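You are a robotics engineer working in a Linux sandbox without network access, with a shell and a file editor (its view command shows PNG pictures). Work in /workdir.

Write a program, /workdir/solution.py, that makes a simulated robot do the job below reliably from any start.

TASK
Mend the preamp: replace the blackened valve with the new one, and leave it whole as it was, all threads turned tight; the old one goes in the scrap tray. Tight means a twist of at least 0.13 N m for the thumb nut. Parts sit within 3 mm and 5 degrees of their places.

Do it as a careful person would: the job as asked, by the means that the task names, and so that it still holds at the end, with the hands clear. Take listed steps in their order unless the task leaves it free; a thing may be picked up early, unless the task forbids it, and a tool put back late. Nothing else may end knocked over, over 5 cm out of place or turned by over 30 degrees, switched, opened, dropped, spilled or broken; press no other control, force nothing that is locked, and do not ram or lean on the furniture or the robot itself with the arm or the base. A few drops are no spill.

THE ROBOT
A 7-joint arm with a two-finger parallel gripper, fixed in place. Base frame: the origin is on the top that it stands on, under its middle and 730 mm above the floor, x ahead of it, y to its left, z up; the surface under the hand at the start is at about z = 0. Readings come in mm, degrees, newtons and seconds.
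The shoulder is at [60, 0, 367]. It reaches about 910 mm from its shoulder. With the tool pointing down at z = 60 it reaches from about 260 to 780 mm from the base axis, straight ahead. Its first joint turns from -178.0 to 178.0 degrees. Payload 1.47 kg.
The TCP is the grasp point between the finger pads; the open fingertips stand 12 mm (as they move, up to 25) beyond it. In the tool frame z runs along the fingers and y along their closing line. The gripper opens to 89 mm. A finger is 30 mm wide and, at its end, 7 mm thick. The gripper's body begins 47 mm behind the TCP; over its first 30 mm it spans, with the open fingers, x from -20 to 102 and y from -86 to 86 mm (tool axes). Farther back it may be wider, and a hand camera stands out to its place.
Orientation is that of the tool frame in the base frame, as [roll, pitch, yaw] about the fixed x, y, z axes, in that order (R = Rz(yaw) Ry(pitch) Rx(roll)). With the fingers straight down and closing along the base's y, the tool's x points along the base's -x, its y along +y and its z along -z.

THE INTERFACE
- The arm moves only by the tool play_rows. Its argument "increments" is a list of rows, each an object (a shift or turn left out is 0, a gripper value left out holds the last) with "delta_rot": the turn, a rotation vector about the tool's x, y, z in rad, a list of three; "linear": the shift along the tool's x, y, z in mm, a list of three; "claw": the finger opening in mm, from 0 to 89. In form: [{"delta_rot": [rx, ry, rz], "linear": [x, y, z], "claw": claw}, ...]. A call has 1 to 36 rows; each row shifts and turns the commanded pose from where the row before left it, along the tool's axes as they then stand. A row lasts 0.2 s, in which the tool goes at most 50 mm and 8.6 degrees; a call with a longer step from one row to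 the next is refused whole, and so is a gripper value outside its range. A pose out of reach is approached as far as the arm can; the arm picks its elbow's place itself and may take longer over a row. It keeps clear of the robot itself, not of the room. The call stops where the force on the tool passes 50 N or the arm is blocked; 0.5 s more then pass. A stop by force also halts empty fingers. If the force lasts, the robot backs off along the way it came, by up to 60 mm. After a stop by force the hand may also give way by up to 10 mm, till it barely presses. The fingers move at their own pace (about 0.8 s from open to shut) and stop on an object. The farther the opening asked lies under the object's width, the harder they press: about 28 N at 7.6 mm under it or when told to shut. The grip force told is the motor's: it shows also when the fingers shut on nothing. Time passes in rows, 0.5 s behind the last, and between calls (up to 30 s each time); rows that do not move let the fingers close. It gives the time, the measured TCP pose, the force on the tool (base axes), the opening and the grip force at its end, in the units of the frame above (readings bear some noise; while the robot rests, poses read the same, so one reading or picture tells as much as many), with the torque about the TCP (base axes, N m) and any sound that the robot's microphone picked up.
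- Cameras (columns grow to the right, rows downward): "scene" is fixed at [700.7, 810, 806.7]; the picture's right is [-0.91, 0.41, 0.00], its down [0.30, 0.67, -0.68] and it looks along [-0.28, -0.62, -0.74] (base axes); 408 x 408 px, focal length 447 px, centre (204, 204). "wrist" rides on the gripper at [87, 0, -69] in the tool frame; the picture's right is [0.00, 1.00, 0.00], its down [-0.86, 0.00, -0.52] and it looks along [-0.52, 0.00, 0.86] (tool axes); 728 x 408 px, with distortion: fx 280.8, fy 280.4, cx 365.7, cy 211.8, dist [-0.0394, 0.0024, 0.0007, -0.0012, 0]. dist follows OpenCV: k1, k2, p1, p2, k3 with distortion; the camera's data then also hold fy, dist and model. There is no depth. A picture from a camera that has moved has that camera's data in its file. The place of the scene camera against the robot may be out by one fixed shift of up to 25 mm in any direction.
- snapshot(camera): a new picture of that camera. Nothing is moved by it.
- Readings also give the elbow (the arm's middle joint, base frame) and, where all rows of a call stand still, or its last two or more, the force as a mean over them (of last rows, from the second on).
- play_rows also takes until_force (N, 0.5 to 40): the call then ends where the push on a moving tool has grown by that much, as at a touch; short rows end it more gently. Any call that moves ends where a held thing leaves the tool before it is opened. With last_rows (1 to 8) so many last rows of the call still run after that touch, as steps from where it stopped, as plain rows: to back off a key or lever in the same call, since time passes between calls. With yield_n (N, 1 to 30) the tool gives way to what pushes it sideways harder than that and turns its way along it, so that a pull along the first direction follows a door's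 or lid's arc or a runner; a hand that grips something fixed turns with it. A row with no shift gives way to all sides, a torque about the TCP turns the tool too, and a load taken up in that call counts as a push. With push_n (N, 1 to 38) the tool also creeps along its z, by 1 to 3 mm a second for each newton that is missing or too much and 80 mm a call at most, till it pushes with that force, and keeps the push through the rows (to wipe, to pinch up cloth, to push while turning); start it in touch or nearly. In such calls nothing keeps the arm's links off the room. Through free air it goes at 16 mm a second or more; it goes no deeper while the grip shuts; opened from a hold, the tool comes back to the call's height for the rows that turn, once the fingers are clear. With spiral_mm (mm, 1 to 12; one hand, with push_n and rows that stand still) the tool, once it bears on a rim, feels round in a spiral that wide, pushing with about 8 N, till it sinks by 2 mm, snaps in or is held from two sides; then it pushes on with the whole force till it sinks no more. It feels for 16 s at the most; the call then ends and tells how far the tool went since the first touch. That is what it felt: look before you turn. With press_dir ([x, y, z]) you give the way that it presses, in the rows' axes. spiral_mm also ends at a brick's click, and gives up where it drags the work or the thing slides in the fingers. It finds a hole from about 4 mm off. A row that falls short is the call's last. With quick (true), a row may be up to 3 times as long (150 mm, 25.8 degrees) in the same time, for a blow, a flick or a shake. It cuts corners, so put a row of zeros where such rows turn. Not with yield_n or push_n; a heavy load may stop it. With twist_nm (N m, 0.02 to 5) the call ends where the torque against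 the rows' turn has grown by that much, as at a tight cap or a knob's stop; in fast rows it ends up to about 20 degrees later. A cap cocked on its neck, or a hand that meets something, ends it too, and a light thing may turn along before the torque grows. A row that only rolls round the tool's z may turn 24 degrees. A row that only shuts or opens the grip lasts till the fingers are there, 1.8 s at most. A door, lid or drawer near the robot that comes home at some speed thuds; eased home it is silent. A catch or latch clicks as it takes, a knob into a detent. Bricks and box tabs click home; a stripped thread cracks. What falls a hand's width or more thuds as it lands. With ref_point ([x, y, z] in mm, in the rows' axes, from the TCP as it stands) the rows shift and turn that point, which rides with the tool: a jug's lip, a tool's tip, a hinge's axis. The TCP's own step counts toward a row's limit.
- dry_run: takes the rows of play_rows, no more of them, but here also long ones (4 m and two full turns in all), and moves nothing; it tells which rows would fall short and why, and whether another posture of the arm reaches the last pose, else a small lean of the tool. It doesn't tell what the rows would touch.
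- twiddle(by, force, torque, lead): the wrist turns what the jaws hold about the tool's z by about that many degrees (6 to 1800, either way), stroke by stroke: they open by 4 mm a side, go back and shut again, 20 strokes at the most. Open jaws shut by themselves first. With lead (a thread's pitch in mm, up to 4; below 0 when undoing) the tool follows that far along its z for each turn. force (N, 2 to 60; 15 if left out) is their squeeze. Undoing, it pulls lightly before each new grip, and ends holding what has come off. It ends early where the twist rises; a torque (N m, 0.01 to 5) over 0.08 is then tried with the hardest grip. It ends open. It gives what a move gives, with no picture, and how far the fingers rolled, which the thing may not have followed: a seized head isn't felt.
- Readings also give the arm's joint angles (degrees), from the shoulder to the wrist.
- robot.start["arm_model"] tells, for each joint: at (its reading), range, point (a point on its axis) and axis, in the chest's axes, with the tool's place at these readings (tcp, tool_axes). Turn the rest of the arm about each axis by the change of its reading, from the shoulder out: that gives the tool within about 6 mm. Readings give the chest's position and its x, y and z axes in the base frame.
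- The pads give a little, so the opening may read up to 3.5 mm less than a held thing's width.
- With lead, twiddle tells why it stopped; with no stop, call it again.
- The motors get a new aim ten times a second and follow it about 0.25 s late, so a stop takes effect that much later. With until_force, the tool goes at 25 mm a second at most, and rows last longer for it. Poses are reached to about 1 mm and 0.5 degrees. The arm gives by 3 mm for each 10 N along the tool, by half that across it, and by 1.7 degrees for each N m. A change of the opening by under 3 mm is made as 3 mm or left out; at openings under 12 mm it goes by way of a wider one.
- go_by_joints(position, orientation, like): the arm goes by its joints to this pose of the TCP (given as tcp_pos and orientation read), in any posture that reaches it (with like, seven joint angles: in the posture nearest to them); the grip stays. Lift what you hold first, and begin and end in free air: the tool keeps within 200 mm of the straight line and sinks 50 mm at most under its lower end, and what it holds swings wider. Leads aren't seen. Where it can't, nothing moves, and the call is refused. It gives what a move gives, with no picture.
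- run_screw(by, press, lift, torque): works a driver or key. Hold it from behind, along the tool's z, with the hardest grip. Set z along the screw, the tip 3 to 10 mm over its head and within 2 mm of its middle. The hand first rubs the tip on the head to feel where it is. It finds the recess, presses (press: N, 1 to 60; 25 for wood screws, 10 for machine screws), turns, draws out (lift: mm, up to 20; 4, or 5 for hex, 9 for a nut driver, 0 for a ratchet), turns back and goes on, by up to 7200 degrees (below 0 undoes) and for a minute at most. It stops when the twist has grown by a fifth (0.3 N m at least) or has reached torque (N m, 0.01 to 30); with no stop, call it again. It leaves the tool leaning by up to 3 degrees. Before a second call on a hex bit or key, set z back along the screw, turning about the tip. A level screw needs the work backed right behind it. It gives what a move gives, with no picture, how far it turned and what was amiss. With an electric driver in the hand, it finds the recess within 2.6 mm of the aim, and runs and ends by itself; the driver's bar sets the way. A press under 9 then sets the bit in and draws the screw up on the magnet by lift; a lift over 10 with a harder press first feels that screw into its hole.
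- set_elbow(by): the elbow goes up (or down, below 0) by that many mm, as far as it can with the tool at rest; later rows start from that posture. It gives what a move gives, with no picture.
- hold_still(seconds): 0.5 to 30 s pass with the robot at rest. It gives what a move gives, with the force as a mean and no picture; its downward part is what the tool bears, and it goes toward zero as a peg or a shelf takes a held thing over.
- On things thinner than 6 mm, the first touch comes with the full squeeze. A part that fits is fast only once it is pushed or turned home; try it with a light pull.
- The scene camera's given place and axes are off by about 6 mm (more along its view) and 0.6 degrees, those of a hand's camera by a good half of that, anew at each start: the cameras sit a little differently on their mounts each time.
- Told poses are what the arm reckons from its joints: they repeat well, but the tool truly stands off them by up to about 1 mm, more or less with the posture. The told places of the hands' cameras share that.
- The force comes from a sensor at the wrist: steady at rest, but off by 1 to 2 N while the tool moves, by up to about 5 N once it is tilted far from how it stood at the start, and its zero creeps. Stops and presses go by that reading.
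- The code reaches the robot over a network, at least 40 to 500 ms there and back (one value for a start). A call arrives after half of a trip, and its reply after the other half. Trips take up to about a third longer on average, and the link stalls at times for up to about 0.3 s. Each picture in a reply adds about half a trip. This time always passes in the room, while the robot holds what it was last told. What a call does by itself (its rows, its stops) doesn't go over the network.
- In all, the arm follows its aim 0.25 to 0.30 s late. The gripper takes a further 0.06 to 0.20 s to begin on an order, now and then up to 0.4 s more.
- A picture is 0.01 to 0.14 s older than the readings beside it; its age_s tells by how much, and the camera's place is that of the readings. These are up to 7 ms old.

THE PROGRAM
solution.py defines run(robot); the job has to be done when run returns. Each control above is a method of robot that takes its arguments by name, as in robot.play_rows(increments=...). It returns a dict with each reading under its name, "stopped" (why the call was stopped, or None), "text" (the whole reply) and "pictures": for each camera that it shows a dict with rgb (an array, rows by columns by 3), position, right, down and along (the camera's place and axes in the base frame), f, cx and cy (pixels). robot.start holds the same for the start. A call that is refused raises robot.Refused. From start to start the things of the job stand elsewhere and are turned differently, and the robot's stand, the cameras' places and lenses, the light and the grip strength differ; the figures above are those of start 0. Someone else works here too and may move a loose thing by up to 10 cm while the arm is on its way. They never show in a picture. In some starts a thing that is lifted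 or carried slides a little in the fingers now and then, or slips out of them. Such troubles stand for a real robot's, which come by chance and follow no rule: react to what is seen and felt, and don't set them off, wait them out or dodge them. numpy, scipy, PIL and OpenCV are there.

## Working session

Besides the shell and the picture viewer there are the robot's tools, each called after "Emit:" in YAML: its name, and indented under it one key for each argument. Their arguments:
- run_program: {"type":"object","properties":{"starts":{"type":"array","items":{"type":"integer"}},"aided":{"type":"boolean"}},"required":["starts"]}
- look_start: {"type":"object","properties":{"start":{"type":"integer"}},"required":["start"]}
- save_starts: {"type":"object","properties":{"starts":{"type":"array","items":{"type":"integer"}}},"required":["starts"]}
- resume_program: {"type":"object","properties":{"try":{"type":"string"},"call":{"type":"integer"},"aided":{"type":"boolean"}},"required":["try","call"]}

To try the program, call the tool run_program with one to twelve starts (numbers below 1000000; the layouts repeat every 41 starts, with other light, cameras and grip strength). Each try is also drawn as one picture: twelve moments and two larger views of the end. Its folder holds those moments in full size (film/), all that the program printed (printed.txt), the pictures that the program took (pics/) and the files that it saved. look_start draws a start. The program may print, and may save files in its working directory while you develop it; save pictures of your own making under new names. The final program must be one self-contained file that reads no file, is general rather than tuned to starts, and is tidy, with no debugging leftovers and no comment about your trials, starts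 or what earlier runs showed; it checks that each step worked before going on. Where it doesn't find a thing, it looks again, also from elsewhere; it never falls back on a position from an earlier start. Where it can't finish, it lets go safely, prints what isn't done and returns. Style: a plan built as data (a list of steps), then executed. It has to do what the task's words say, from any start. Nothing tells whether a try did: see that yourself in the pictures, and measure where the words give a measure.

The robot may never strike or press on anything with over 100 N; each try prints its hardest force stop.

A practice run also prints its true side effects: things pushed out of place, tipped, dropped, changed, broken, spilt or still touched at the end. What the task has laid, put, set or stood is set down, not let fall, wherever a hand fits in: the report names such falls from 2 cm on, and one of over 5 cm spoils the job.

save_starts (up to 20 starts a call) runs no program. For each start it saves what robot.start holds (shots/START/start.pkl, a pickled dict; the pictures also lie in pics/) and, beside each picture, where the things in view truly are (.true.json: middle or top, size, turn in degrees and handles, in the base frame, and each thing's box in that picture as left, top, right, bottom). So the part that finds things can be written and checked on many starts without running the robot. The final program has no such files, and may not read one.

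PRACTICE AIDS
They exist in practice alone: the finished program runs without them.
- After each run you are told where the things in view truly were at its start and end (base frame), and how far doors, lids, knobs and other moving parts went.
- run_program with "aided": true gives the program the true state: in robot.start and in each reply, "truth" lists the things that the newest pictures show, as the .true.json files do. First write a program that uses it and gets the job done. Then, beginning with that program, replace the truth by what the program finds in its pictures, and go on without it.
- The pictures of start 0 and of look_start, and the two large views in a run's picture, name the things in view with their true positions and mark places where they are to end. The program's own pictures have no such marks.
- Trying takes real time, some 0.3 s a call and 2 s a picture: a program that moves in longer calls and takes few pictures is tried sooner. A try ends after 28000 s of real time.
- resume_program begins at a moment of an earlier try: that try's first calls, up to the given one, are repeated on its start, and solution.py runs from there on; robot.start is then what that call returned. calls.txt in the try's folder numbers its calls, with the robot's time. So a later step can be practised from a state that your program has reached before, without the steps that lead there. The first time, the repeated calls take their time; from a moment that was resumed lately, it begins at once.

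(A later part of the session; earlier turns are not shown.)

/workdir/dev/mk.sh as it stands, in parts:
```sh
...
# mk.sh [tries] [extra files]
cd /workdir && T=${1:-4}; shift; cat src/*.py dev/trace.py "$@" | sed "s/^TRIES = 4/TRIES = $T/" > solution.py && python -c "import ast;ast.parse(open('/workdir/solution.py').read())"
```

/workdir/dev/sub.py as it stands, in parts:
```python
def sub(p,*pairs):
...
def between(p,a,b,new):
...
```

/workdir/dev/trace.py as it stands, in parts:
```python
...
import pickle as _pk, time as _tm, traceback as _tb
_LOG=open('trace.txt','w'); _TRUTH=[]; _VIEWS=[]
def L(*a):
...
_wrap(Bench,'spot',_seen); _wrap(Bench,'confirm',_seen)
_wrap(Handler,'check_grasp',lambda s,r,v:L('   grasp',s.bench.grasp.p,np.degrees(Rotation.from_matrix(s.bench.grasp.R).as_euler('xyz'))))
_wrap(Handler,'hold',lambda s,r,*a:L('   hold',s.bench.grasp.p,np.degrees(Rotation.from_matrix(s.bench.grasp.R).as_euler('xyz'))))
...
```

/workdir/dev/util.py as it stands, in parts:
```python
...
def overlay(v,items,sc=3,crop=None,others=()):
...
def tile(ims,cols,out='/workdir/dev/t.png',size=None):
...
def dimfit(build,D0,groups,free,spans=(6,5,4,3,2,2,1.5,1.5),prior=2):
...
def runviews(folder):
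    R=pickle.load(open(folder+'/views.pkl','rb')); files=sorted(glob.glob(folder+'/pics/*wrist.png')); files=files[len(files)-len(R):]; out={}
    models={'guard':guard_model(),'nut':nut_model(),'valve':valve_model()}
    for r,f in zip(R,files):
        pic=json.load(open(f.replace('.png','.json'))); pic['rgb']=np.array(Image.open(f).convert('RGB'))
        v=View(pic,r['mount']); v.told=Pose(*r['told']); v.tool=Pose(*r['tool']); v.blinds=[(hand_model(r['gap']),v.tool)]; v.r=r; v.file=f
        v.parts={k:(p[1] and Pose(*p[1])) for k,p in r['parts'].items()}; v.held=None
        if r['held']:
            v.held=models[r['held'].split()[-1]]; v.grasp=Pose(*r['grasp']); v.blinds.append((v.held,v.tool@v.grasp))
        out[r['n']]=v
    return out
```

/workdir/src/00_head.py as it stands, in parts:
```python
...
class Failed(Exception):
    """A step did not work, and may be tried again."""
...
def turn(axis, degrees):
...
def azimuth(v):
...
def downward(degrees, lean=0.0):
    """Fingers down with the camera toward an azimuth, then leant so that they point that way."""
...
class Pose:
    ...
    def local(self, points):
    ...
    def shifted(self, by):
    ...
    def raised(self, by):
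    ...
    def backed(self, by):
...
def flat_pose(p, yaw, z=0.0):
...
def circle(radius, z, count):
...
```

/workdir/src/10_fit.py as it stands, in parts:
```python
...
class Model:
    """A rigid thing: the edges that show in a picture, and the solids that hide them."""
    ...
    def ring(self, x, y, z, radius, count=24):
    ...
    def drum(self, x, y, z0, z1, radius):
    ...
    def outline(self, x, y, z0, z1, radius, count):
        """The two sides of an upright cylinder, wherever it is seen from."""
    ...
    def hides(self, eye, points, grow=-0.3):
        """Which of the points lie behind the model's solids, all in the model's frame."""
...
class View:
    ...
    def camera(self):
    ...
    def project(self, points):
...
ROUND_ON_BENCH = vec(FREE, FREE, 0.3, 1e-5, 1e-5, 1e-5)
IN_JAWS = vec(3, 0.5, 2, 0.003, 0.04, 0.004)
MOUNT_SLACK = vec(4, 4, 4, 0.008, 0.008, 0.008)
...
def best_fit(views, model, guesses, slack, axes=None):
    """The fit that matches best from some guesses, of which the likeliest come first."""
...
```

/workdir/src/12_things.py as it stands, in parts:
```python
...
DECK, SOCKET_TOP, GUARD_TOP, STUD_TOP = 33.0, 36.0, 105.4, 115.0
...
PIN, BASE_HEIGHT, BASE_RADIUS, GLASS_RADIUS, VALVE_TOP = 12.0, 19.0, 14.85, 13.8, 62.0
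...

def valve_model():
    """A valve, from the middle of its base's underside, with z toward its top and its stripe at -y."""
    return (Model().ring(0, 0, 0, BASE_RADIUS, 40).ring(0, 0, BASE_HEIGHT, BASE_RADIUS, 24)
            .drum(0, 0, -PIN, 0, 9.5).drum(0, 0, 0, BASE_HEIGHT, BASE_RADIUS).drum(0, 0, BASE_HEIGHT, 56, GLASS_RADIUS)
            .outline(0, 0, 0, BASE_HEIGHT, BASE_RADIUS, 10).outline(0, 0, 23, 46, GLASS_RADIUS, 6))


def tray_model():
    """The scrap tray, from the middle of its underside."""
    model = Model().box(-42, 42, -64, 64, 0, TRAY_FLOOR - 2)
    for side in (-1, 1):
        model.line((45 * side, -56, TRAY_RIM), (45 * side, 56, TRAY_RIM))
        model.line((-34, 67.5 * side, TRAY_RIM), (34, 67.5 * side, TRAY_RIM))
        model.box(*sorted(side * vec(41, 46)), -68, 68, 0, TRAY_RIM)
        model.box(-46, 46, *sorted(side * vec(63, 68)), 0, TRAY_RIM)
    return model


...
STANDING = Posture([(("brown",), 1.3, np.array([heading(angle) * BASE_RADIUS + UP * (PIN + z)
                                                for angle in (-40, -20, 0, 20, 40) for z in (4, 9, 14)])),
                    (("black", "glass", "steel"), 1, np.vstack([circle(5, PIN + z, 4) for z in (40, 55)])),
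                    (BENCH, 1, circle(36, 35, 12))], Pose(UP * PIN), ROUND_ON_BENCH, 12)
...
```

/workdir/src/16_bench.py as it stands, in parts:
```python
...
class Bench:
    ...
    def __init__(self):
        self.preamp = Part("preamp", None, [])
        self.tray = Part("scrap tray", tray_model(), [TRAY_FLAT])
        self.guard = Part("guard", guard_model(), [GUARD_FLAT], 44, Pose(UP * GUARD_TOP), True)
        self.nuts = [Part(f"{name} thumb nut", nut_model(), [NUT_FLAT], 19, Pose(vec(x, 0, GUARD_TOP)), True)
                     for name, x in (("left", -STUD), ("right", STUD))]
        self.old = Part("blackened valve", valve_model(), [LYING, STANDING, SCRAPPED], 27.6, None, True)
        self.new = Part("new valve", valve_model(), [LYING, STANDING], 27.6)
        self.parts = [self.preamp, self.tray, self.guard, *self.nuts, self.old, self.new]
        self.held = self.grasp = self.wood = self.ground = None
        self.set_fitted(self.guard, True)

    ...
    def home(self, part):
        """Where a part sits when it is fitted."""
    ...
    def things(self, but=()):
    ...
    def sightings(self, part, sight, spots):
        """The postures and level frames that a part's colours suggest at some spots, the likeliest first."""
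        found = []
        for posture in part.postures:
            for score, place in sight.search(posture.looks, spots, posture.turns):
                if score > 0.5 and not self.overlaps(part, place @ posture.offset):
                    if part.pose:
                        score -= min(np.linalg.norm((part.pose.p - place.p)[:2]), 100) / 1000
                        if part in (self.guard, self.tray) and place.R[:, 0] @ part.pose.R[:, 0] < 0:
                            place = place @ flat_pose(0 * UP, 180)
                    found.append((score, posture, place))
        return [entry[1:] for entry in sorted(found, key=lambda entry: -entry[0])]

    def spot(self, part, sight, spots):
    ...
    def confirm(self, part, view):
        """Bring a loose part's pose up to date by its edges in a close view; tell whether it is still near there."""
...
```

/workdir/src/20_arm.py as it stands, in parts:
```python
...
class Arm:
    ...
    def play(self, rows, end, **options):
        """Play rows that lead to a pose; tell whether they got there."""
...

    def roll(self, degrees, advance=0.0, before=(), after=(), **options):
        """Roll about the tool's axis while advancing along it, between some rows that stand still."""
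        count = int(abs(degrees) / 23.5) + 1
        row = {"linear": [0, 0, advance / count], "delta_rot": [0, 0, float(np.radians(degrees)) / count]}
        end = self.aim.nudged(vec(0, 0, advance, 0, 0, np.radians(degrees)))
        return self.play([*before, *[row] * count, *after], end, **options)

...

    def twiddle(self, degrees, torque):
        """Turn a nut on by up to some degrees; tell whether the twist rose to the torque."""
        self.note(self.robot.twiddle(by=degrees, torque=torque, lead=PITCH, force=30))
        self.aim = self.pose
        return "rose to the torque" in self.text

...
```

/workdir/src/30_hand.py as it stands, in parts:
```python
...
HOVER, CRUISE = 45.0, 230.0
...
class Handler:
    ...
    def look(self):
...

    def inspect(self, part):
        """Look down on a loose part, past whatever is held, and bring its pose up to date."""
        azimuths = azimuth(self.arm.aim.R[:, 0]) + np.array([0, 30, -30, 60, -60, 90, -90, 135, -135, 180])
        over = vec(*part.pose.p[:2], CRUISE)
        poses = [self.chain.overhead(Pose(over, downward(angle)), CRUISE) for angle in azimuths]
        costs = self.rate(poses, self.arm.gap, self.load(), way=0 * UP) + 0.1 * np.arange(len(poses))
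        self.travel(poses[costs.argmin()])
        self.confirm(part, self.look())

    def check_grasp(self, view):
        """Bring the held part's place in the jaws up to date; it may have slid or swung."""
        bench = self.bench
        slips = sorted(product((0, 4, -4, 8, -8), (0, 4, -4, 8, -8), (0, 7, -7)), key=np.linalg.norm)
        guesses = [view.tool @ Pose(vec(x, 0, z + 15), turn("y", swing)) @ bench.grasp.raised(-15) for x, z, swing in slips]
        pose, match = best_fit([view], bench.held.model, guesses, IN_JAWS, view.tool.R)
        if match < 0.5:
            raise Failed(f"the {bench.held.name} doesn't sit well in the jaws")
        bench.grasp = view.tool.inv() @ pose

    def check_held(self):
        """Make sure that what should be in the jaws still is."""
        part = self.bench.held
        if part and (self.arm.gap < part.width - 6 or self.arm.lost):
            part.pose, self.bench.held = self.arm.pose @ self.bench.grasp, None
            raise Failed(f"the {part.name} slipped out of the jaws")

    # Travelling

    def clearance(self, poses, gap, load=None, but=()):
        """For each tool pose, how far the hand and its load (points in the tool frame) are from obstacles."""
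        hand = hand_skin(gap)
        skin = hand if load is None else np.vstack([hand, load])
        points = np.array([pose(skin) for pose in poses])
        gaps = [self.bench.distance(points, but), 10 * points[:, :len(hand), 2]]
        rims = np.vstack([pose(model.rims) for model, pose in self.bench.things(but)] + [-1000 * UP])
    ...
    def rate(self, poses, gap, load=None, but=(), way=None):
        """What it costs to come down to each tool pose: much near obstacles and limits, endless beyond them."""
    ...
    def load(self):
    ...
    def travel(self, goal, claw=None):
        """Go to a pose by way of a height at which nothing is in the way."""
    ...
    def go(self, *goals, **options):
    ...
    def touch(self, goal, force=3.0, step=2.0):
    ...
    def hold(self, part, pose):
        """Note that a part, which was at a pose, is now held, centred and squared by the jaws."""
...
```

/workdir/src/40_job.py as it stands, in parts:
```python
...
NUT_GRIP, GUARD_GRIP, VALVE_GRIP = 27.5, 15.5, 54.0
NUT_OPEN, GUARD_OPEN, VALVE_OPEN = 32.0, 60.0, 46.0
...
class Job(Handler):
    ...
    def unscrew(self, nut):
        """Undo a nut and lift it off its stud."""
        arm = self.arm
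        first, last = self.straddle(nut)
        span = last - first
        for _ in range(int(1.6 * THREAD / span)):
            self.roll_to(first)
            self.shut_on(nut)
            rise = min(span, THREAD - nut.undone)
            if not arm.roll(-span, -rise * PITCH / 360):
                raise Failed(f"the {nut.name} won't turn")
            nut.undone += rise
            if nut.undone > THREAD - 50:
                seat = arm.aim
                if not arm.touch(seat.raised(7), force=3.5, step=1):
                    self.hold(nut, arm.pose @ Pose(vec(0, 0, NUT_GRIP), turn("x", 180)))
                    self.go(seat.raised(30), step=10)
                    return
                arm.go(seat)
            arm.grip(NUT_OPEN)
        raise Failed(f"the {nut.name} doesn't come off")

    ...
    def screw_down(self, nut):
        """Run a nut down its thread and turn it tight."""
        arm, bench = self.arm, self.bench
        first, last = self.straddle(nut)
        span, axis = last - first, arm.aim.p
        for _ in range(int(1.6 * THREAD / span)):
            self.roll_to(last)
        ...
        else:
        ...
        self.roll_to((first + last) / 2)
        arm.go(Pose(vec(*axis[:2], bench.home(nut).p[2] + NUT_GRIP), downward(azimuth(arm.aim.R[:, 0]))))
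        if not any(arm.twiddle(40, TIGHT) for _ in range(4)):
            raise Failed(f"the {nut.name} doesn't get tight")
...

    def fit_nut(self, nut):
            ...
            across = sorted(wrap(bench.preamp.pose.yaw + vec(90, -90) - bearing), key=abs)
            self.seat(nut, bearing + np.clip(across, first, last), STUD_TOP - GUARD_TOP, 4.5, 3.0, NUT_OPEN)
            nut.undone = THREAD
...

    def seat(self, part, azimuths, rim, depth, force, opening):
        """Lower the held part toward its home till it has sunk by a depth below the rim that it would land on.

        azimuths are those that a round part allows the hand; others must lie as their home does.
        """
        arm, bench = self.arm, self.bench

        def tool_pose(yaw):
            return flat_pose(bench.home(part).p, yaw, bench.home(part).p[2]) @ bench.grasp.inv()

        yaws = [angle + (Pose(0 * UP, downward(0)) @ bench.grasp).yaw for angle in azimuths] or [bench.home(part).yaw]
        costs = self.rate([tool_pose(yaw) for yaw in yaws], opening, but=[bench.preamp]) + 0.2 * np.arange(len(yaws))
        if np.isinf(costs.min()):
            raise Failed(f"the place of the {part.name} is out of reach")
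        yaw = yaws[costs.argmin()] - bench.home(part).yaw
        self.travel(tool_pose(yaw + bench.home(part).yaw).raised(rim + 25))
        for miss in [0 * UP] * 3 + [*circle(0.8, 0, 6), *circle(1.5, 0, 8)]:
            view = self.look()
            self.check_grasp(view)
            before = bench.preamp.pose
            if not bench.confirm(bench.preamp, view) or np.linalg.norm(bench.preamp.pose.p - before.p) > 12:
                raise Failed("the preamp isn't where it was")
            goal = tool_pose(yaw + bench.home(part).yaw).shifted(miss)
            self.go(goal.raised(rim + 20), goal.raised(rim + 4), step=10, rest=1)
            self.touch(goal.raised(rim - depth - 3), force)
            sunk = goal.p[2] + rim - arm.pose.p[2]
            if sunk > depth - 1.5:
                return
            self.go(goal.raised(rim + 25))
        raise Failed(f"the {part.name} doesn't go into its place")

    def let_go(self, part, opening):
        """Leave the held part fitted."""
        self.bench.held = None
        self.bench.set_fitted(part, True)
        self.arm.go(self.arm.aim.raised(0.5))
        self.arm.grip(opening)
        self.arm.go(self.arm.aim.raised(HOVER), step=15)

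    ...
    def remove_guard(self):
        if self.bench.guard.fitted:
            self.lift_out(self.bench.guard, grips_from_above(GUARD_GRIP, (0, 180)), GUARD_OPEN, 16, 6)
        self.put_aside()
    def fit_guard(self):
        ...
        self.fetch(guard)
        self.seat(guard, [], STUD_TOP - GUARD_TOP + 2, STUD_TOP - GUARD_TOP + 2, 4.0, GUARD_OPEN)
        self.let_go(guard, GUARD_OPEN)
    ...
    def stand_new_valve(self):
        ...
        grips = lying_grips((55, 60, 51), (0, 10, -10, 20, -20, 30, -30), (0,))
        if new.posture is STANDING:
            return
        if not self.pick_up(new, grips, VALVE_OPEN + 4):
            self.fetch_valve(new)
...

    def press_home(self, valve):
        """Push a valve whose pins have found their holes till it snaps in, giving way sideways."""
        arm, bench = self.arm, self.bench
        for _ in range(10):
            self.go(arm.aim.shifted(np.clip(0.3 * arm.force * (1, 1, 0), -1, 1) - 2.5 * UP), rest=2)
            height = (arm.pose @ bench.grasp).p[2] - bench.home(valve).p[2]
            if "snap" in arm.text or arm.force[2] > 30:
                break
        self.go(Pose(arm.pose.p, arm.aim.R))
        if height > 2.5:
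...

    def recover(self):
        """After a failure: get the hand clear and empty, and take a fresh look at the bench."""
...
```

```bash
cd /workdir && grep -B22 -m1 "FAILED" runs/026_start7/trace.txt | sed -e 's/stopped in row \([0-9]*\): the force on the tool changed.*/touch@\1/' -e 's/, /,/g' | cut -c1-140; grep 'touch<unscrew' runs/026_start*/trace.txt | sed -e 's/stopped in row \([0-9]*\): the force on the tool changed.*/touch@\1/' -e 's/, /,/g' -e 's/runs.026_//' -e 's/trace.txt//' -e 's/touch<unscrew.*} //' | cut -c1-140
cat > /tmp/v.py <<'EOF'
exec(open('/workdir/dev/util.py').read())
G=[]
for run in ('024_start0','024_start5','024_start7','025_start5','025_start7','026_start0','026_start5','026_start7'):
    V=runviews('/workdir/runs/'+run); ks=sorted(V)
    for i,(n,v) in enumerate(V.items()):
        P=v.parts['blackened valve']
        if v.r['held']=='blackened valve': G.append([[v],v.tool@v.grasp,vec(2,2,.5,1e-3,1e-3,1e-5)]); v.blinds=v.blinds[:1]
        elif i and V[ks[i-1]].r['held']=='blackened valve' and i+1<len(ks): G.append([[v],V[ks[i+1]].parts['blackened valve'],vec(.3,2,2,.05,.01,1e-5)])
def build(D):
    return (Model().ring(0,0,0,14.85,40).ring(0,0,19,14.85,24).ring(0,0,D.z2,D.r2,36).drum(0,0,0,18,14.6).drum(0,0,18,52,13.3).outline(0,0,0,19,14.85,10).outline(0,0,23,46,13.8,6))
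for z2 in (48,50,52):
    m,ps=dimfit(build,dict(z2=z2,r2=13.8),G,['z2','r2'],spans=(3,3,2,2,1.5,1.5))
    if z2==50: keep=m,ps
m,ps=keep; ims=[]
for g,p in list(zip(G,ps))[:6]:
    v=g[0][0]; uv=v.project(p((0,0,30))[None])[0]; x,y=int(uv[0]),int(uv[1]); ims.append(overlay(v,[(m,p)],3,(x-42,y-62,x+42,y+72)))
tile(ims,6)
EOF
python /tmp/v.py
```

```text
#104 199.20 roll<unscrew<remove_nut  [314.2,24.9,141.2] az 156.00 q7 -137 F [-0.4,-3.2,0.4] Mz 0.00 gap 19.20  
#105 200.70 touch<unscrew<remove_nut {'until_force': 3.5} [314.2,25.3,143.3] az 155.90 q7 -137 F [-0.1,-0.2,-0.6] Mz 0.00 gap 19.20 STOP tou
#106 201.50 unscrew<remove_nut  [314.4,25.1,140.8] az 155.90 q7 -137 F [-3.6,-4.2,9.2] Mz 0.00 gap 19.20  
#107 203.10 grip<unscrew<remove_nut  [314.3,25.1,140.8] az 155.90 q7 -137 F [0.0,0.1,0.0] Mz -0.01 gap 32.40  
#108 206.30 roll<roll_to<unscrew  [314.7,25.9,138.0] az -144.40 q7 135 F [-0.5,0.2,-0.3] Mz 0.00 gap 32.40  
#109 207.50 grip<shut_on<unscrew  [314.4,26.1,137.9] az -144.30 q7 135 F [-0.7,0.9,-0.3] Mz 0.00 gap 20.00  
#110 210.80 roll<unscrew<remove_nut  [314.4,25.0,138.0] az 156.20 q7 -137 F [-0.3,-2.9,0.4] Mz 0.01 gap 20.00  
#111 212.80 touch<unscrew<remove_nut {'until_force': 3.5} [314.2,25.2,141.6] az 156.00 q7 -137 F [0.3,0.1,-0.3] Mz 0.00 gap 20.00 STOP touch
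#112 213.60 unscrew<remove_nut  [313.8,25.1,137.8] az 155.90 q7 -137 F [-2.3,-4.7,2.7] Mz 0.00 gap 19.70  
#113 215.20 grip<unscrew<remove_nut  [313.8,25.0,137.8] az 156.00 q7 -137 F [-0.1,0.3,0.1] Mz 0.00 gap 31.60  
#114 218.40 roll<roll_to<unscrew  [314.1,25.8,137.2] az -144.30 q7 135 F [0.1,0.5,-0.3] Mz -0.01 gap 31.60  
#115 219.60 grip<shut_on<unscrew  [313.8,26.6,137.1] az -144.20 q7 135 F [-1.2,2.9,-0.2] Mz 0.00 gap 20.00  
#116 222.90 roll<unscrew<remove_nut  [313.1,25.6,136.7] az 155.90 q7 -137 F [-2.5,-1.8,0.2] Mz -0.08 gap 20.00  
#117 224.10 touch<unscrew<remove_nut {'until_force': 3.5} [313.1,25.6,136.7] az 156.00 q7 -137 F [-1.6,0.4,0.4] Mz -0.01 gap 20.00 STOP touc
#118 224.90 unscrew<remove_nut  [313.0,25.7,136.7] az 156.00 q7 -137 F [-2.4,-2.6,0.3] Mz 0.01 gap 20.00  
#119 225.80 grip<unscrew<remove_nut  [314.0,26.2,137.9] az 156.00 q7 -137 F [-0.1,0.1,0.1] Mz 0.00 gap 32.10  
#120 229.00 roll<roll_to<unscrew  [313.8,25.8,137.4] az -144.20 q7 135 F [-0.3,0.3,0.0] Mz -0.01 gap 32.10  
#121 230.20 grip<shut_on<unscrew  [313.6,26.4,137.6] az -144.10 q7 135 F [-0.8,3.2,0.4] Mz -0.03 gap 20.00  
#122 233.50 roll<unscrew<remove_nut  [313.4,25.4,137.2] az 156.00 q7 -137 F [-2.3,-1.9,-0.4] Mz -0.10 gap 20.00  
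#123 234.70 touch<unscrew<remove_nut {'until_force': 3.5} [313.4,25.3,137.2] az 156.20 q7 -137 F [-1.5,0.3,-0.2] Mz 0.01 gap 20.00 STOP touc
#124 235.40 unscrew<remove_nut  [313.4,25.4,137.2] az 156.00 q7 -137 F [-1.7,-3.3,0.1] Mz 0.02 gap 20.00  
#125 237.10 grip<unscrew<remove_nut  [313.4,25.3,137.2] az 156.10 q7 -137 F [-0.4,0.7,-0.4] Mz 0.01 gap 32.10  
   FAILED the right thumb nut doesn't come off
start0/:#57 120.80 [570.6,453.1,148.4] az -168.40 q7 -137 F [-0.1,-0.1,-0.6] Mz 0.00 gap 18.90  
start0/:#110 238.30 [503.9,302.4,148.1] az -175.70 q7 -134 F [-0.3,-0.2,-0.2] Mz 0.01 gap 20.10  
start5/:#69 127.10 [602.4,456.1,149.2] az -169.80 q7 -141 F [0.1,0.0,-0.1] Mz -0.02 gap 19.60  
start5/:#117 225.50 [545.2,301.4,148.7] az -178.30 q7 -134 F [0.3,-0.1,-0.1] Mz -0.01 gap 20.00  
start7/:#57 104.70 [383.3,174.5,149.3] az 178.50 q7 -150 F [-0.1,-0.1,-0.4] Mz -0.01 gap 18.90  
start7/:#105 200.70 [314.2,25.3,143.3] az 155.90 q7 -137 F [-0.1,-0.2,-0.6] Mz 0.00 gap 19.20 STOP touch@5
start7/:#111 212.80 [314.2,25.2,141.6] az 156.00 q7 -137 F [0.3,0.1,-0.3] Mz 0.00 gap 20.00 STOP touch@7
start7/:#117 224.10 [313.1,25.6,136.7] az 156.00 q7 -137 F [-1.6,0.4,0.4] Mz -0.01 gap 20.00 STOP touch@3
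start7/:#123 234.70 [313.4,25.3,137.2] az 156.20 q7 -137 F [-1.5,0.3,-0.2] Mz 0.01 gap 20.00 STOP touch@3
start7/:#143 266.60 [312.9,25.3,136.5] az 156.30 q7 -137 F [-4.1,-2.8,1.7] Mz -0.04 gap 20.00 STOP touch@4
start7/:#149 277.90 [313.2,25.3,136.4] az 156.50 q7 -137 F [-3.8,-3.2,1.6] Mz -0.06 gap 20.00 STOP touch@3
start7/:#155 289.40 [312.6,25.5,136.5] az 156.50 q7 -137 F [-4.3,-2.2,1.6] Mz -0.06 gap 20.00 STOP touch@3
start7/:#161 302.00 [312.4,25.9,136.6] az 156.40 q7 -137 F [-1.6,0.4,-0.2] Mz -0.01 gap 20.00 STOP touch@4
start7/:#167 313.20 [313.4,25.7,140.5] az 156.10 q7 -137 F [-0.1,0.0,-0.2] Mz -0.01 gap 19.70 STOP touch@7
start7/:#173 324.90 [313.7,25.5,140.4] az 156.20 q7 -137 F [-0.3,0.2,-0.5] Mz 0.00 gap 19.20 STOP touch@6
start7/:#179 336.20 [313.6,25.7,139.5] az 155.90 q7 -136 F [0.0,-0.4,0.0] Mz 0.00 gap 20.00 STOP touch@5
start7/:#185 347.50 [313.8,25.4,141.4] az 156.00 q7 -137 F [0.3,0.2,0.1] Mz 0.00 gap 20.00 STOP touch@7
start7/:#191 359.40 [313.3,26.4,143.9] az 155.80 q7 -136 F [-0.1,0.8,-0.3] Mz 0.00 gap 19.20  
res 0.31632056967957145 {'z2': 50.24, 'r2': 13.18}
res 0.3169351306643111 {'z2': 50.26, 'r2': 13.2}
res 0.3136485314014979 {'z2': 50.68, 'r2': 13.75}
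```

View /workdir/dev/t.png

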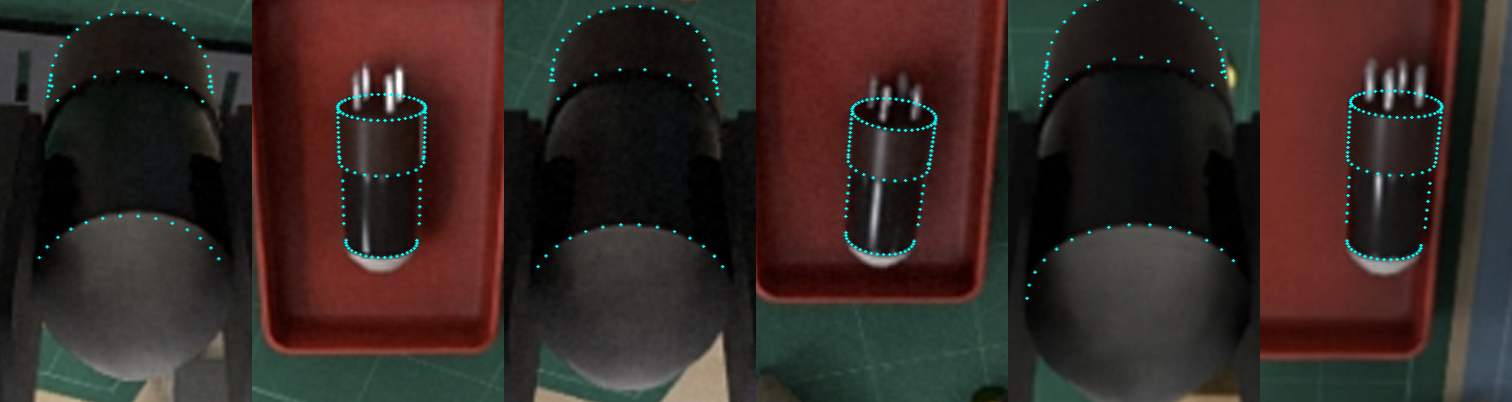

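```bash
cd /workdir && cat > /tmp/e.py <<'EOF'
import sys; sys.path.insert(0,'/workdir/dev')
from sub import *
between('src/12_things.py','def valve_model','def tray_model','''def valve_model(cap_height, cap_radius):
    """A valve, from the middle of its base's underside, with z toward its top and its stripe at -y."""
    return (Model().ring(0, 0, 0, BASE_RADIUS, 40).ring(0, 0, BASE_HEIGHT, BASE_RADIUS, 24)
            .ring(0, 0, cap_height, cap_radius, 36).drum(0, 0, -PIN, 0, 9.5)
            .drum(0, 0, 0, BASE_HEIGHT, BASE_RADIUS).drum(0, 0, BASE_HEIGHT, 56, cap_radius)
            .outline(0, 0, 0, BASE_HEIGHT, BASE_RADIUS, 10).outline(0, 0, 23, 46, GLASS_RADIUS, 6))


''')
sub('src/16_bench.py','"blackened valve", valve_model()','"blackened valve", valve_model(50.2, 13.4)','"new valve", valve_model()','"new valve", valve_model(46.0, 12.0)',
'''                            place = place @ flat_pose(0 * UP, 180)
''','''                            place = place @ flat_pose(0 * UP, 180)
                        if posture.slack is ROUND_ON_BENCH:
                            place = flat_pose(place.p, part.pose.yaw)
''')
sub('src/10_fit.py',"IN_JAWS = vec(3, 0.5, 2, 0.003, 0.04, 0.004)","IN_JAWS = vec(3, 0.7, 2, 0.003, 0.04, 0.008)")
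sub('src/20_arm.py','''    def roll(self, degrees, advance=0.0, before=(), after=(), **options):
        """Roll about the tool's axis while advancing along it, between some rows that stand still."""
''','''    def settle(self, goal):
        """Go to a pose in free air, and take out what the readings still show of a miss."""
        self.go(goal, step=10)
        for _ in range(3):
            miss = goal.p - self.pose.p
            if np.linalg.norm(miss * (1, 1, 0.4)) < 0.35:
                break
            self.aim = goal.shifted(-0.8 * miss)
            self.go(goal)

    def roll(self, degrees, advance=0.0, **options):
        """Roll about the tool's axis while advancing along it."""
''','[*before, *[row] * count, *after], end','[row] * count, end',
'''    def twiddle(self''','''    def press(self, force):
        """Push along the tool's axis, feeling round for a hole till the held thing sinks no more."""
        self.play([{}] * 4, self.aim, push_n=force, spiral_mm=3)
        self.aim = self.pose

    def twiddle(self''')
between('src/30_hand.py','    def inspect(self','    def check_held','''    def inspect(self, part):
        """Look down on a loose part, past whatever is held, and bring its pose up to date."""
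        arm, bench = self.arm, self.bench
        skin = part.pose(part.model.skin(20))
        turns = list(product(np.arange(-150, 181, 30), (0, 25)))
        poses = [Pose(part.pose(part.model.middle), downward(azimuth(arm.aim.R[:, 0]) + angle, lean)).backed(CRUISE - 20)
                 for angle, lean in turns]
        hidden = [sum(model.hides(other.local(pose(arm.camera.p)), other.local(skin)).mean()
                      for model, other in bench.things([part, bench.tray])) for pose in poses]
        costs = self.rate(poses, arm.gap, self.load(), way=0 * UP) + np.abs(turns) @ (0.002, 0.015) + 3 * vec(*hidden)
        self.travel(poses[costs.argmin()])
        self.confirm(part, self.look())

    def check_grasp(self, view, height=None):
        """Bring the held part's place in the jaws up to date, at the height that it is felt to have; it may slip."""
        bench = self.bench
        held, slides, slack = view.tool @ bench.grasp, (0, 4, -4, 8, -8), IN_JAWS
        if height is not None:
            held, slack = held.raised(height - held.p[2]), slack * (1, 1, 0.01, 1, 1, 1)
        pads = view.tool.backed(-15)
        pose, best = None, 0.4
        for swings, freedom in (((0,), 0.02), ((0, 7, -7, 14, -14), 1)):
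            slips = sorted(product(slides, slides if height is None else (0,), swings), key=np.linalg.norm)
            guesses = [pads @ Pose(vec(x, 0, z), turn("y", swing)) @ pads.inv() @ held for x, z, swing in slips]
            found, match = best_fit([view], bench.held.model, guesses, slack * (1, 1, 1, 1, freedom, 1), pads.R)
            if match > best + 0.1:
                pose, best = found, match
            if best > 0.85:
                break
        if pose is None:
            raise Failed(f"the {bench.held.name} doesn't sit well in the jaws")
        bench.grasp = view.tool.inv() @ pose

''')
sub('src/40_job.py','''                seat = arm.aim
                if not arm.touch(seat.raised(7), force=3.5, step=1):
                    self.hold(nut, arm.pose @ Pose(vec(0, 0, NUT_GRIP), turn("x", 180)))
                    self.go(seat.raised(30), step=10)
                    return
                arm.go(seat)
''','''                seat, before = arm.aim, arm.force[2]
                arm.go(seat.raised(4), step=2, rest=2)
                if arm.force[2] > before - 4:
                    self.hold(nut, arm.pose @ Pose(vec(0, 0, NUT_GRIP), turn("x", 180)))
                    self.go(seat.raised(8), step=2)
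                    self.go(seat.raised(30), step=10)
                    return
                arm.go(seat)
''',"GUARD_OPEN, 16, 6)","GUARD_OPEN, 16, 12)",
'''        arm.go(Pose(vec(*axis[:2], bench.home(nut).p[2] + NUT_GRIP), downward(azimuth(arm.aim.R[:, 0]))))
''','''        arm.settle(Pose(vec(*axis[:2], bench.home(nut).p[2] + NUT_GRIP), downward(azimuth(arm.aim.R[:, 0]))))
''',"STUD_TOP - GUARD_TOP, 4.5, 3.0, NUT_OPEN)","STUD_TOP - GUARD_TOP, 5.0, 3.0, NUT_OPEN)",
"self.seat(guard, [], STUD_TOP - GUARD_TOP + 2, STUD_TOP - GUARD_TOP + 2, 4.0, GUARD_OPEN)","self.seat(guard, [], 12.0, 12.0, 4.0, GUARD_OPEN)")
between('src/40_job.py','    def seat(self','    def let_go','''    def seat(self, part, azimuths, rim, depth, force, opening):
        """Lower the held part toward its home till it sinks by a depth below the rim that it would land on.

        azimuths are those that a round part allows the hand; others must lie as their home does.
        The first touch is meant to land on the rim: the height that it tells lets a picture tell the rest.
        """
        arm, bench = self.arm, self.bench

        def tool_pose(yaw):
            return bench.home(part) @ flat_pose(0 * UP, yaw) @ bench.grasp.inv()

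        offset = (Pose(0 * UP, downward(0)) @ bench.grasp).yaw - bench.home(part).yaw
        yaws = [angle + offset for angle in azimuths] or [0]
        costs = self.rate([tool_pose(yaw) for yaw in yaws], opening, but=[bench.preamp]) + 0.2 * np.arange(len(yaws))
        if np.isinf(costs.min()):
            raise Failed(f"the place of the {part.name} is out of reach")
        yaw = yaws[costs.argmin()]
        self.travel(tool_pose(yaw).raised(rim + 25))
        view, before = self.look(), bench.preamp.pose
        self.check_grasp(view)
        self.confirm(bench.preamp, view)
        if np.linalg.norm(bench.preamp.pose.p - before.p) > 12:
            raise Failed("the preamp isn't where it was")
        self.go(tool_pose(yaw).raised(rim + 25))
        beside = 2.2 * arm.aim.R[:, 1]
        for miss in [beside, *np.zeros((3, 3)), *circle(0.7, 0, 6), *circle(1.4, 0, 8)]:
            goal = tool_pose(yaw).shifted(miss)
            arm.settle(goal.raised(rim + (7 if miss is beside else 3)))
            self.touch(goal.raised(rim - depth - 4), force)
            sunk = goal.p[2] + rim - arm.pose.p[2]
            if miss is not beside and sunk > max(depth / 2, depth - 4):
                return
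            self.check_grasp(self.look(), bench.home(part).p[2] + rim if sunk < 4.5 else None)
            self.go(arm.aim.raised(3 + max(sunk, 0)))
        self.go(arm.aim.raised(HOVER))
        raise Failed(f"the {part.name} doesn't go into its place")

''')
between('src/40_job.py','    def press_home','    def recover','''    def press_home(self, valve):
        """Push a valve whose pins have found their holes till it snaps in."""
        arm, bench = self.arm, self.bench
        arm.press(24)
        if (arm.pose @ bench.grasp).p[2] - bench.home(valve).p[2] > 2:
            self.go(arm.aim.raised(HOVER), step=4)
            raise Failed("the new valve doesn't go home")

''')
sub('src/40_job.py','''        if new.posture is STANDING:
            return
''','''        self.inspect(new)
        if new.posture is STANDING:
            return
''')
sub('dev/trace.py',"lambda s,r,v:L('   grasp',s.bench.grasp.p,np.degrees(Rotation.from_matrix(s.bench.grasp.R).as_euler('xyz')))",
"lambda s,r,v,*a:L('   grasp',s.bench.grasp.p,np.degrees(Rotation.from_matrix(s.bench.grasp.R).as_euler('xyz')),'vs home',*([s.bench.home(s.bench.held).local((v.tool@s.bench.grasp).p)] if a else []))")
sub('dev/util.py',"'valve':valve_model()}","'valve':valve_model(46,12)}")
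EOF
python /tmp/e.py; dev/mk.sh 2
```

```text
(no output)
```

Emit:
run_program:
  starts: [0,5,7]
  aided: true

```text
start 0: the program ran to its end; ended at 436 s after 217 calls; force stops 0; side effects: preamp valve2 is still touched; picture: runs/030_start0/film.png
truly, at the start (base frame, mm): valve preamp middle [554.0, 371.0, 58.0], turned -114.0 degrees; valve guard middle [538.0, 379.0, 100.0], turned -114.0 degrees; valve middle [550.0, 406.0, 61.0], turned -114.0 degrees; valve middle [405.0, 238.0, 15.0], turned 122.0 degrees; thumb nut middle [570.0, 454.0, 112.0], turned -114.0 degrees; thumb nut middle [505.0, 304.0, 112.0], turned -114.0 degrees; blackened valve middle [526.0, 351.0, 61.0], turned -114.0 degrees; scrap tray top [498.0, 67.0, 4.0], turned 67.0 degrees
truly, at the end (base frame, mm): valve preamp middle [553.0, 371.0, 58.0], turned -113.0 degrees; valve guard middle [540.0, 180.0, 5.0], turned 150.0 degrees; valve middle [548.0, 406.0, 61.0], turned -113.0 degrees; valve middle [379.0, 325.0, 216.0], turned -148.0 degrees; thumb nut middle [599.0, 211.0, 7.0], turned -117.0 degrees; thumb nut middle [644.0, 286.0, 7.0], turned -112.0 degrees; blackened valve middle [493.0, 68.0, 19.0], turned 91.0 degrees; scrap tray top [499.0, 67.0, 4.0], turned 67.0 degrees; scrap tray middle [499.0, 67.0, 13.0], turned 67.0 degrees; valve block middle [716.0, 225.0, 10.0], turned -135.0 degrees
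Trying to fit the new valve: the fingers met something at the new valve.
Trying to fit the new valve: the arm can't get there: it found no way there; nothing moved.
Not done: fit the new valve; put the guard back; screw on the left thumb nut; screw on the right thumb nut; slide the preamp back.

start 5: the program ran to its end; ended at 517 s after 333 calls; force stops 0; side effects: preamp valve2 is still touched; picture: runs/030_start5/film.png
truly, at the start (base frame, mm): valve preamp middle [612.0, 388.0, 58.0], turned -111.0 degrees; valve guard middle [595.0, 395.0, 100.0], turned -111.0 degrees; valve middle [605.0, 423.0, 61.0], turned -111.0 degrees; valve middle [750.0, 200.0, 15.0], turned -69.0 degrees; thumb nut middle [623.0, 471.0, 112.0], turned -111.0 degrees; thumb nut middle [566.0, 318.0, 112.0], turned -111.0 degrees; blackened valve middle [584.0, 367.0, 61.0], turned -111.0 degrees; scrap tray top [632.0, 142.0, 4.0], turned 33.0 degrees; scrap tray middle [632.0, 142.0, 13.0], turned 33.0 degrees; noise module middle [530.0, -3.0, 26.0], turned -138.0 degrees
truly, at the end (base frame, mm): valve preamp middle [588.0, 374.0, 58.0], turned -110.0 degrees; valve guard middle [451.0, 210.0, 5.0], turned 150.0 degrees; valve middle [582.0, 408.0, 61.0], turned -110.0 degrees; valve middle [679.0, 263.0, 82.0], turned -173.0 degrees; thumb nut middle [450.0, 285.0, 7.0], turned 108.0 degrees; thumb nut middle [515.0, 247.0, 7.0], turned -116.0 degrees; blackened valve middle [634.0, 141.0, 19.0], turned 63.0 degrees; scrap tray top [632.0, 142.0, 4.0], turned 33.0 degrees; scrap tray middle [632.0, 142.0, 13.0], turned 33.0 degrees; valve block middle [822.0, 331.0, 10.0], turned -135.0 degrees; preamp leaflet middle [838.0, 72.0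, 133.0], turned -133.0 degrees; noise module middle [530.0, -3.0, 26.0], turned -138.0 degrees
Trying to take off the right thumb nut: the right thumb nut slipped out of the jaws.
Trying to fit the new valve: the new valve doesn't go into its place.
Trying to fit the new valve: the place for the new valve isn't free.
Not done: fit the new valve; put the guard back; screw on the left thumb nut; screw on the right thumb nut; slide the preamp back.

start 7: the program ran to its end; ended at 555 s after 365 calls; force stops 0; side effects: preamp valve2 is still touched; picture: runs/030_start7/film.png
truly, at the start (base frame, mm): valve preamp middle [364.0, 92.0, 58.0], turned -115.0 degrees; valve guard middle [348.0, 99.0, 100.0], turned -115.0 degrees; valve middle [361.0, 127.0, 61.0], turned -115.0 degrees; valve middle [508.0, 270.0, 15.0], turned 103.0 degrees; thumb nut middle [383.0, 174.0, 112.0], turned -115.0 degrees; thumb nut middle [314.0, 25.0, 112.0], turned -115.0 degrees; blackened valve middle [335.0, 72.0, 61.0], turned -115.0 degrees; scrap tray top [495.0, -35.0, 4.0], turned -135.0 degrees; noise module middle [424.0, -109.0, 26.0], turned -138.0 degrees; scrap tray middle [495.0, -35.0, 13.0], turned -135.0 degrees; preamp leaflet middle [720.0, -82.0, 133.0], turned -135.0 degrees; modular synth case middle [245.0, -175.0, 22.0], turned -135.0 degrees; modular synth leaflet middle [406.0, -420.0, 133.0], turned -135.0 degrees
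truly, at the end (base frame, mm): valve preamp middle [364.0, 92.0, 58.0], turned -115.0 degrees; valve guard middle [631.0, 148.0, 5.0], turned -75.0 degrees; valve middle [360.0, 127.0, 61.0], turned -115.0 degrees; valve middle [335.0, 74.0, 121.0], turned -116.0 degrees; thumb nut middle [513.0, 105.0, 7.0], turned -61.0 degrees; thumb nut middle [555.0, 61.0, 7.0], turned 100.0 degrees; blackened valve middle [499.0, -44.0, 19.0], turned 92.0 degrees; scrap tray top [495.0, -35.0, 4.0], turned -135.0 degrees; scrap tray middle [495.0, -35.0, 13.0], turned -135.0 degrees; noise module middle [424.0, -109.0, 26.0], turned -138.0 degrees; modular synth case middle [245.0, -175.0, 22.0], turned -135.0 degrees; preamp leaflet middle [720.0, -82.0, 133.0], turned -135.0 degrees; valve block middle [716.0, 225.0, 10.0], turned -135.0 degrees
Trying to take off the right thumb nut: the right thumb nut slipped out of the jaws.
Trying to fit the new valve: the new valve slipped out of the jaws.
Trying to fit the new valve: the new valve doesn't go into its place.
Not done: fit the new valve; put the guard back; screw on the left thumb nut; screw on the right thumb nut; slide the preamp back.
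```

```bash
cd /workdir && cat > dev/ctx <<'EOF'
#!/bin/bash
# ctx run start pattern before after [nth]
grep -v 'search\|^$' /workdir/runs/$1_start$2/trace.txt | grep -B$4 -A$5 -m${6:-1} "$3" | tail -n $(($4+$5+1)) | sed -e 's/stopped in row \([0-9]*\): the force on the tool changed.*/touch@\1/' -e "s/{'until_force': \([0-9.]*\)}/uf\1/" -e 's/, /,/g' -e 's/  */ /g' -e 's/; the commanded pose is now the measured one//' | uniq | cut -c1-${W:-150}
EOF
chmod +x dev/ctx; dev/ctx 030 5 'settle<seat' 6 34; echo; grep 'vs home \[' runs/030_start5/trace.txt | cut -c1-110; grep 'touch<touch<seat' runs/030_start5/trace.txt | sed -e 's/.*} //' -e 's/az.*//' | tr -d '\n'
```

```text
#221 look
 best(1) 100 match 0.91 moved [ 0.07 -0.03 -0.19] [0.01 0.01 0. ]
 grasp [-2.55 -0.17 54.4 ] [-179.89 0.02 -132.46] vs home
 fit 236 match 0.94 moved [ 0.03 -0.59 0.22] [ 0.08 -0.11 -0.01]
 seen preamp True [573.27 378.96 0.22] -110.27 err [ 2.2 -1.3] true z 58.0 yaw -110.0 tilt 0
#222 410.00 seat<fit_new_valve [562.0,353.5,127.8] az 117.10 q7 -81 F [0.4,-0.2,-0.1] Mz -0.01 gap 27.60 
#223 411.00 settle<seat<fit_new_valve [564.0,354.9,110.7] az 117.10 q7 -81 F [0.4,-0.1,0.0] Mz -0.01 gap 27.60 
#224 411.90 settle<seat<fit_new_valve [564.0,353.8,109.5] az 117.10 q7 -81 F [0.2,-0.2,0.0] Mz -0.01 gap 27.60 
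#225 412.70 settle<seat<fit_new_valve [563.9,353.7,109.3] az 117.10 q7 -81 F [0.2,-0.2,0.1] Mz -0.01 gap 27.60 
#226 413.60 settle<seat<fit_new_valve [563.8,354.8,109.2] az 117.10 q7 -81 F [0.3,0.0,-0.1] Mz -0.01 gap 27.60 
#227 416.00 touch<touch<seat uf7.0 [564.0,355.4,102.2] az 117.10 q7 -81 F [0.4,-0.3,0.5] Mz -0.01 gap 27.60 STOP touch@9
#228 look
 best(5) 100 match 0.79 moved [-0.19 0.31 0. ] [-0. -0.01 -0. ]
 best(25) 100 match 0.79 moved [-0.14 0.19 -0. ] [ 0.18 -0.18 -0. ]
 grasp [-2.19 -0.19 53.84] [-179.89 0.03 -132.46] vs home [-4.16 1.84 12.01]
#229 417.20 seat<fit_new_valve [563.4,354.4,105.4] az 117.10 q7 -81 F [0.3,-0.2,-0.3] Mz -0.01 gap 27.60 
#230 418.00 settle<seat<fit_new_valve [561.6,353.0,105.1] az 117.10 q7 -81 F [0.2,-0.2,-0.1] Mz -0.01 gap 27.60 
#231 418.90 settle<seat<fit_new_valve [562.6,353.2,104.8] az 117.10 q7 -81 F [0.4,-0.1,-0.1] Mz -0.02 gap 27.60 
#232 419.90 settle<seat<fit_new_valve [561.5,353.1,105.4] az 117.10 q7 -81 F [0.3,-0.2,0.0] Mz -0.02 gap 27.60 
#233 420.70 settle<seat<fit_new_valve [562.6,353.1,105.3] az 117.10 q7 -81 F [0.3,-0.2,-0.2] Mz -0.02 gap 27.60 
#234 422.60 touch<touch<seat uf7.0 [563.0,352.4,102.2] az 117.10 q7 -81 F [0.2,-0.2,0.7] Mz -0.01 gap 27.60 STOP touch@6
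#235 look
 best(5) 100 match 0.79 moved [-0.02 -0.03 -0. ] [-0.02 -0.03 -0. ]
 best(25) 100 match 0.81 moved [ 6.57 -12.43 1.63] [ 11.22 -10.1 0.18]
 grasp [-2.21 -0.23 53.81] [-179.91 0.06 -132.46] vs home [-1.33 1.81 11.99]
#236 423.80 seat<fit_new_valve [561.9,352.7,104.9] az 117.10 q7 -81 F [0.4,-0.3,-0.2] Mz -0.01 gap 27.60 
#237 424.60 settle<seat<fit_new_valve [562.0,352.7,104.8] az 117.10 q7 -81 F [0.4,-0.3,-0.2] Mz -0.02 gap 27.60 
#238 426.30 touch<touch<seat uf7.0 [561.9,352.4,101.0] az 117.20 q7 -81 F [-1.0,-0.8,2.5] Mz 0.03 gap 27.60 STOP touch@6
#239 look
 best(5) 100 match 0.74 moved [-0.25 0.38 0. ] [-0.04 -0.03 -0. ]
 best(25) 100 match 0.78 moved [-0.78 1.06 0.02] [-4.14 3.74 0.03]
 grasp [-1.75 -0.29 52.62] [-179.94 0.09 -132.46] vs home [-0.81 0.32 12.01]
#240 427.60 seat<fit_new_valve [562.7,352.2,105.1] az 117.20 q7 -81 F [0.4,-0.2,-0.2] Mz -0.01 gap 27.60 
#241 428.40 settle<seat<fit_new_valve [562.4,352.3,103.7] az 117.20 q7 -81 F [0.4,-0.2,-0.1] Mz -0.01 gap 27.60 
#242 429.90 touch<touch<seat uf7.0 [562.3,352.1,102.2] az 117.20 q7 -81 F [0.2,-0.3,0.9] Mz -0.01 gap 27.60 STOP touch@5
#243 look
 best(5) 100 match 0.75 moved [ 0.24 -0.49 -0. ] [-0.01 -0.02 -0. ]
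 best(25) 100 match 0.77 moved [ 6.88 -12.76 1.56] [11.01 -9.9 0.17]
 grasp [-2.3 -0.31 53.94] [-179.95 0.1 -132.46] vs home [-0.13 1.4 11.98]
#244 431.10 seat<fit_new_valve [562.4,352.2,105.0] az 117.20 q7 -81 F [0.4,-0.2,-0.2] Mz -0.02 gap 27.60 
#245 431.90 settle<seat<fit_new_valve [563.5,352.4,104.8] az 117.20 q7 -81 F [0.4,-0.4,-0.1] Mz -0.02 gap 27.60 

   grasp [-2.19 -0.19 53.84] [-179.89    0.03 -132.46] vs home [-4.16  1.84 12.01]
   grasp [-2.21 -0.23 53.81] [-179.91    0.06 -132.46] vs home [-1.33  1.81 11.99]
   grasp [-1.75 -0.29 52.62] [-179.94    0.09 -132.46] vs home [-0.81  0.32 12.01]
   grasp [-2.3  -0.31 53.94] [-179.95    0.1  -132.46] vs home [-0.13  1.4  11.98]
   grasp [-2.37 -0.38 53.93] [-179.97    0.13 -132.46] vs home [-1.45  1.81 11.99]
   grasp [-2.2  -0.4  53.79] [-179.98    0.15 -132.46] vs home [-2.55  0.44 11.98]
   grasp [-2.2  -0.39 53.75] [-179.98    0.16 -132.46] vs home [-2.84  0.58 11.99]
   grasp [-1.67 -0.46 52.52] [-180.      0.17 -132.46] vs home [-0.36 -0.19 12.  ]
   grasp [-2.22 -0.48 53.77] [ 179.98    0.2  -132.46] vs home [-0.96  1.7  11.99]
   grasp [-1.77 -0.49 52.67] [ 179.93    0.25 -132.46] vs home [-0.35  0.37 12.  ]
   grasp [-2.21 -0.51 53.77] [ 179.91    0.26 -132.46] vs home [-1.68  3.01 11.99]
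   grasp [-2.16 -0.39 53.71] [ 179.9     0.28 -132.46] vs home [-2.91  1.89 12.  ]
   grasp [-2.31 -0.42 53.89] [ 179.88    0.29 -132.46] vs home [-2.81  0.75 12.  ]
   grasp [-2.31 -0.54 53.64] [ 179.85    0.32 -132.45] vs home [-1.15 -0.08 11.98]
   grasp [-15.48  -0.03  50.76] [-168.55   10.66 -131.42] vs home [ 8.51 10.   13.63]
   grasp [-15.4    0.22  49.9 ] [-168.55   10.67 -131.41] vs home [-0.77  0.76 11.96]
   grasp [-15.26   0.25  49.85] [-168.52   10.65 -131.46] vs home [-0.52  1.55 12.03]
   grasp [-15.38   0.21  49.87] [-168.51   10.65 -131.49] vs home [-1.49  2.5  11.98]
[564.0, 355.4, 102.2] [563.0, 352.4, 102.2] [561.9, 352.4, 101.0] [562.3, 352.1, 102.2] [563.2, 353.2, 102.1] [562.3, 354.1, 102.3] [562.7, 354.4, 102.1] [561.5, 352.4, 100.9] [563.0, 352.3, 102.1] [561.9, 352.4, 101.0] [564.6, 352.8, 102.1] [563.7, 354.2, 102.1] [562.7, 354.9, 102.1] [561.4, 353.9, 102.1] [561.1, 352.1, 101.0] [561.3, 351.5, 100.3] [562.6, 350.9, 100.1] [563.7, 351.6, 100.1] 
```

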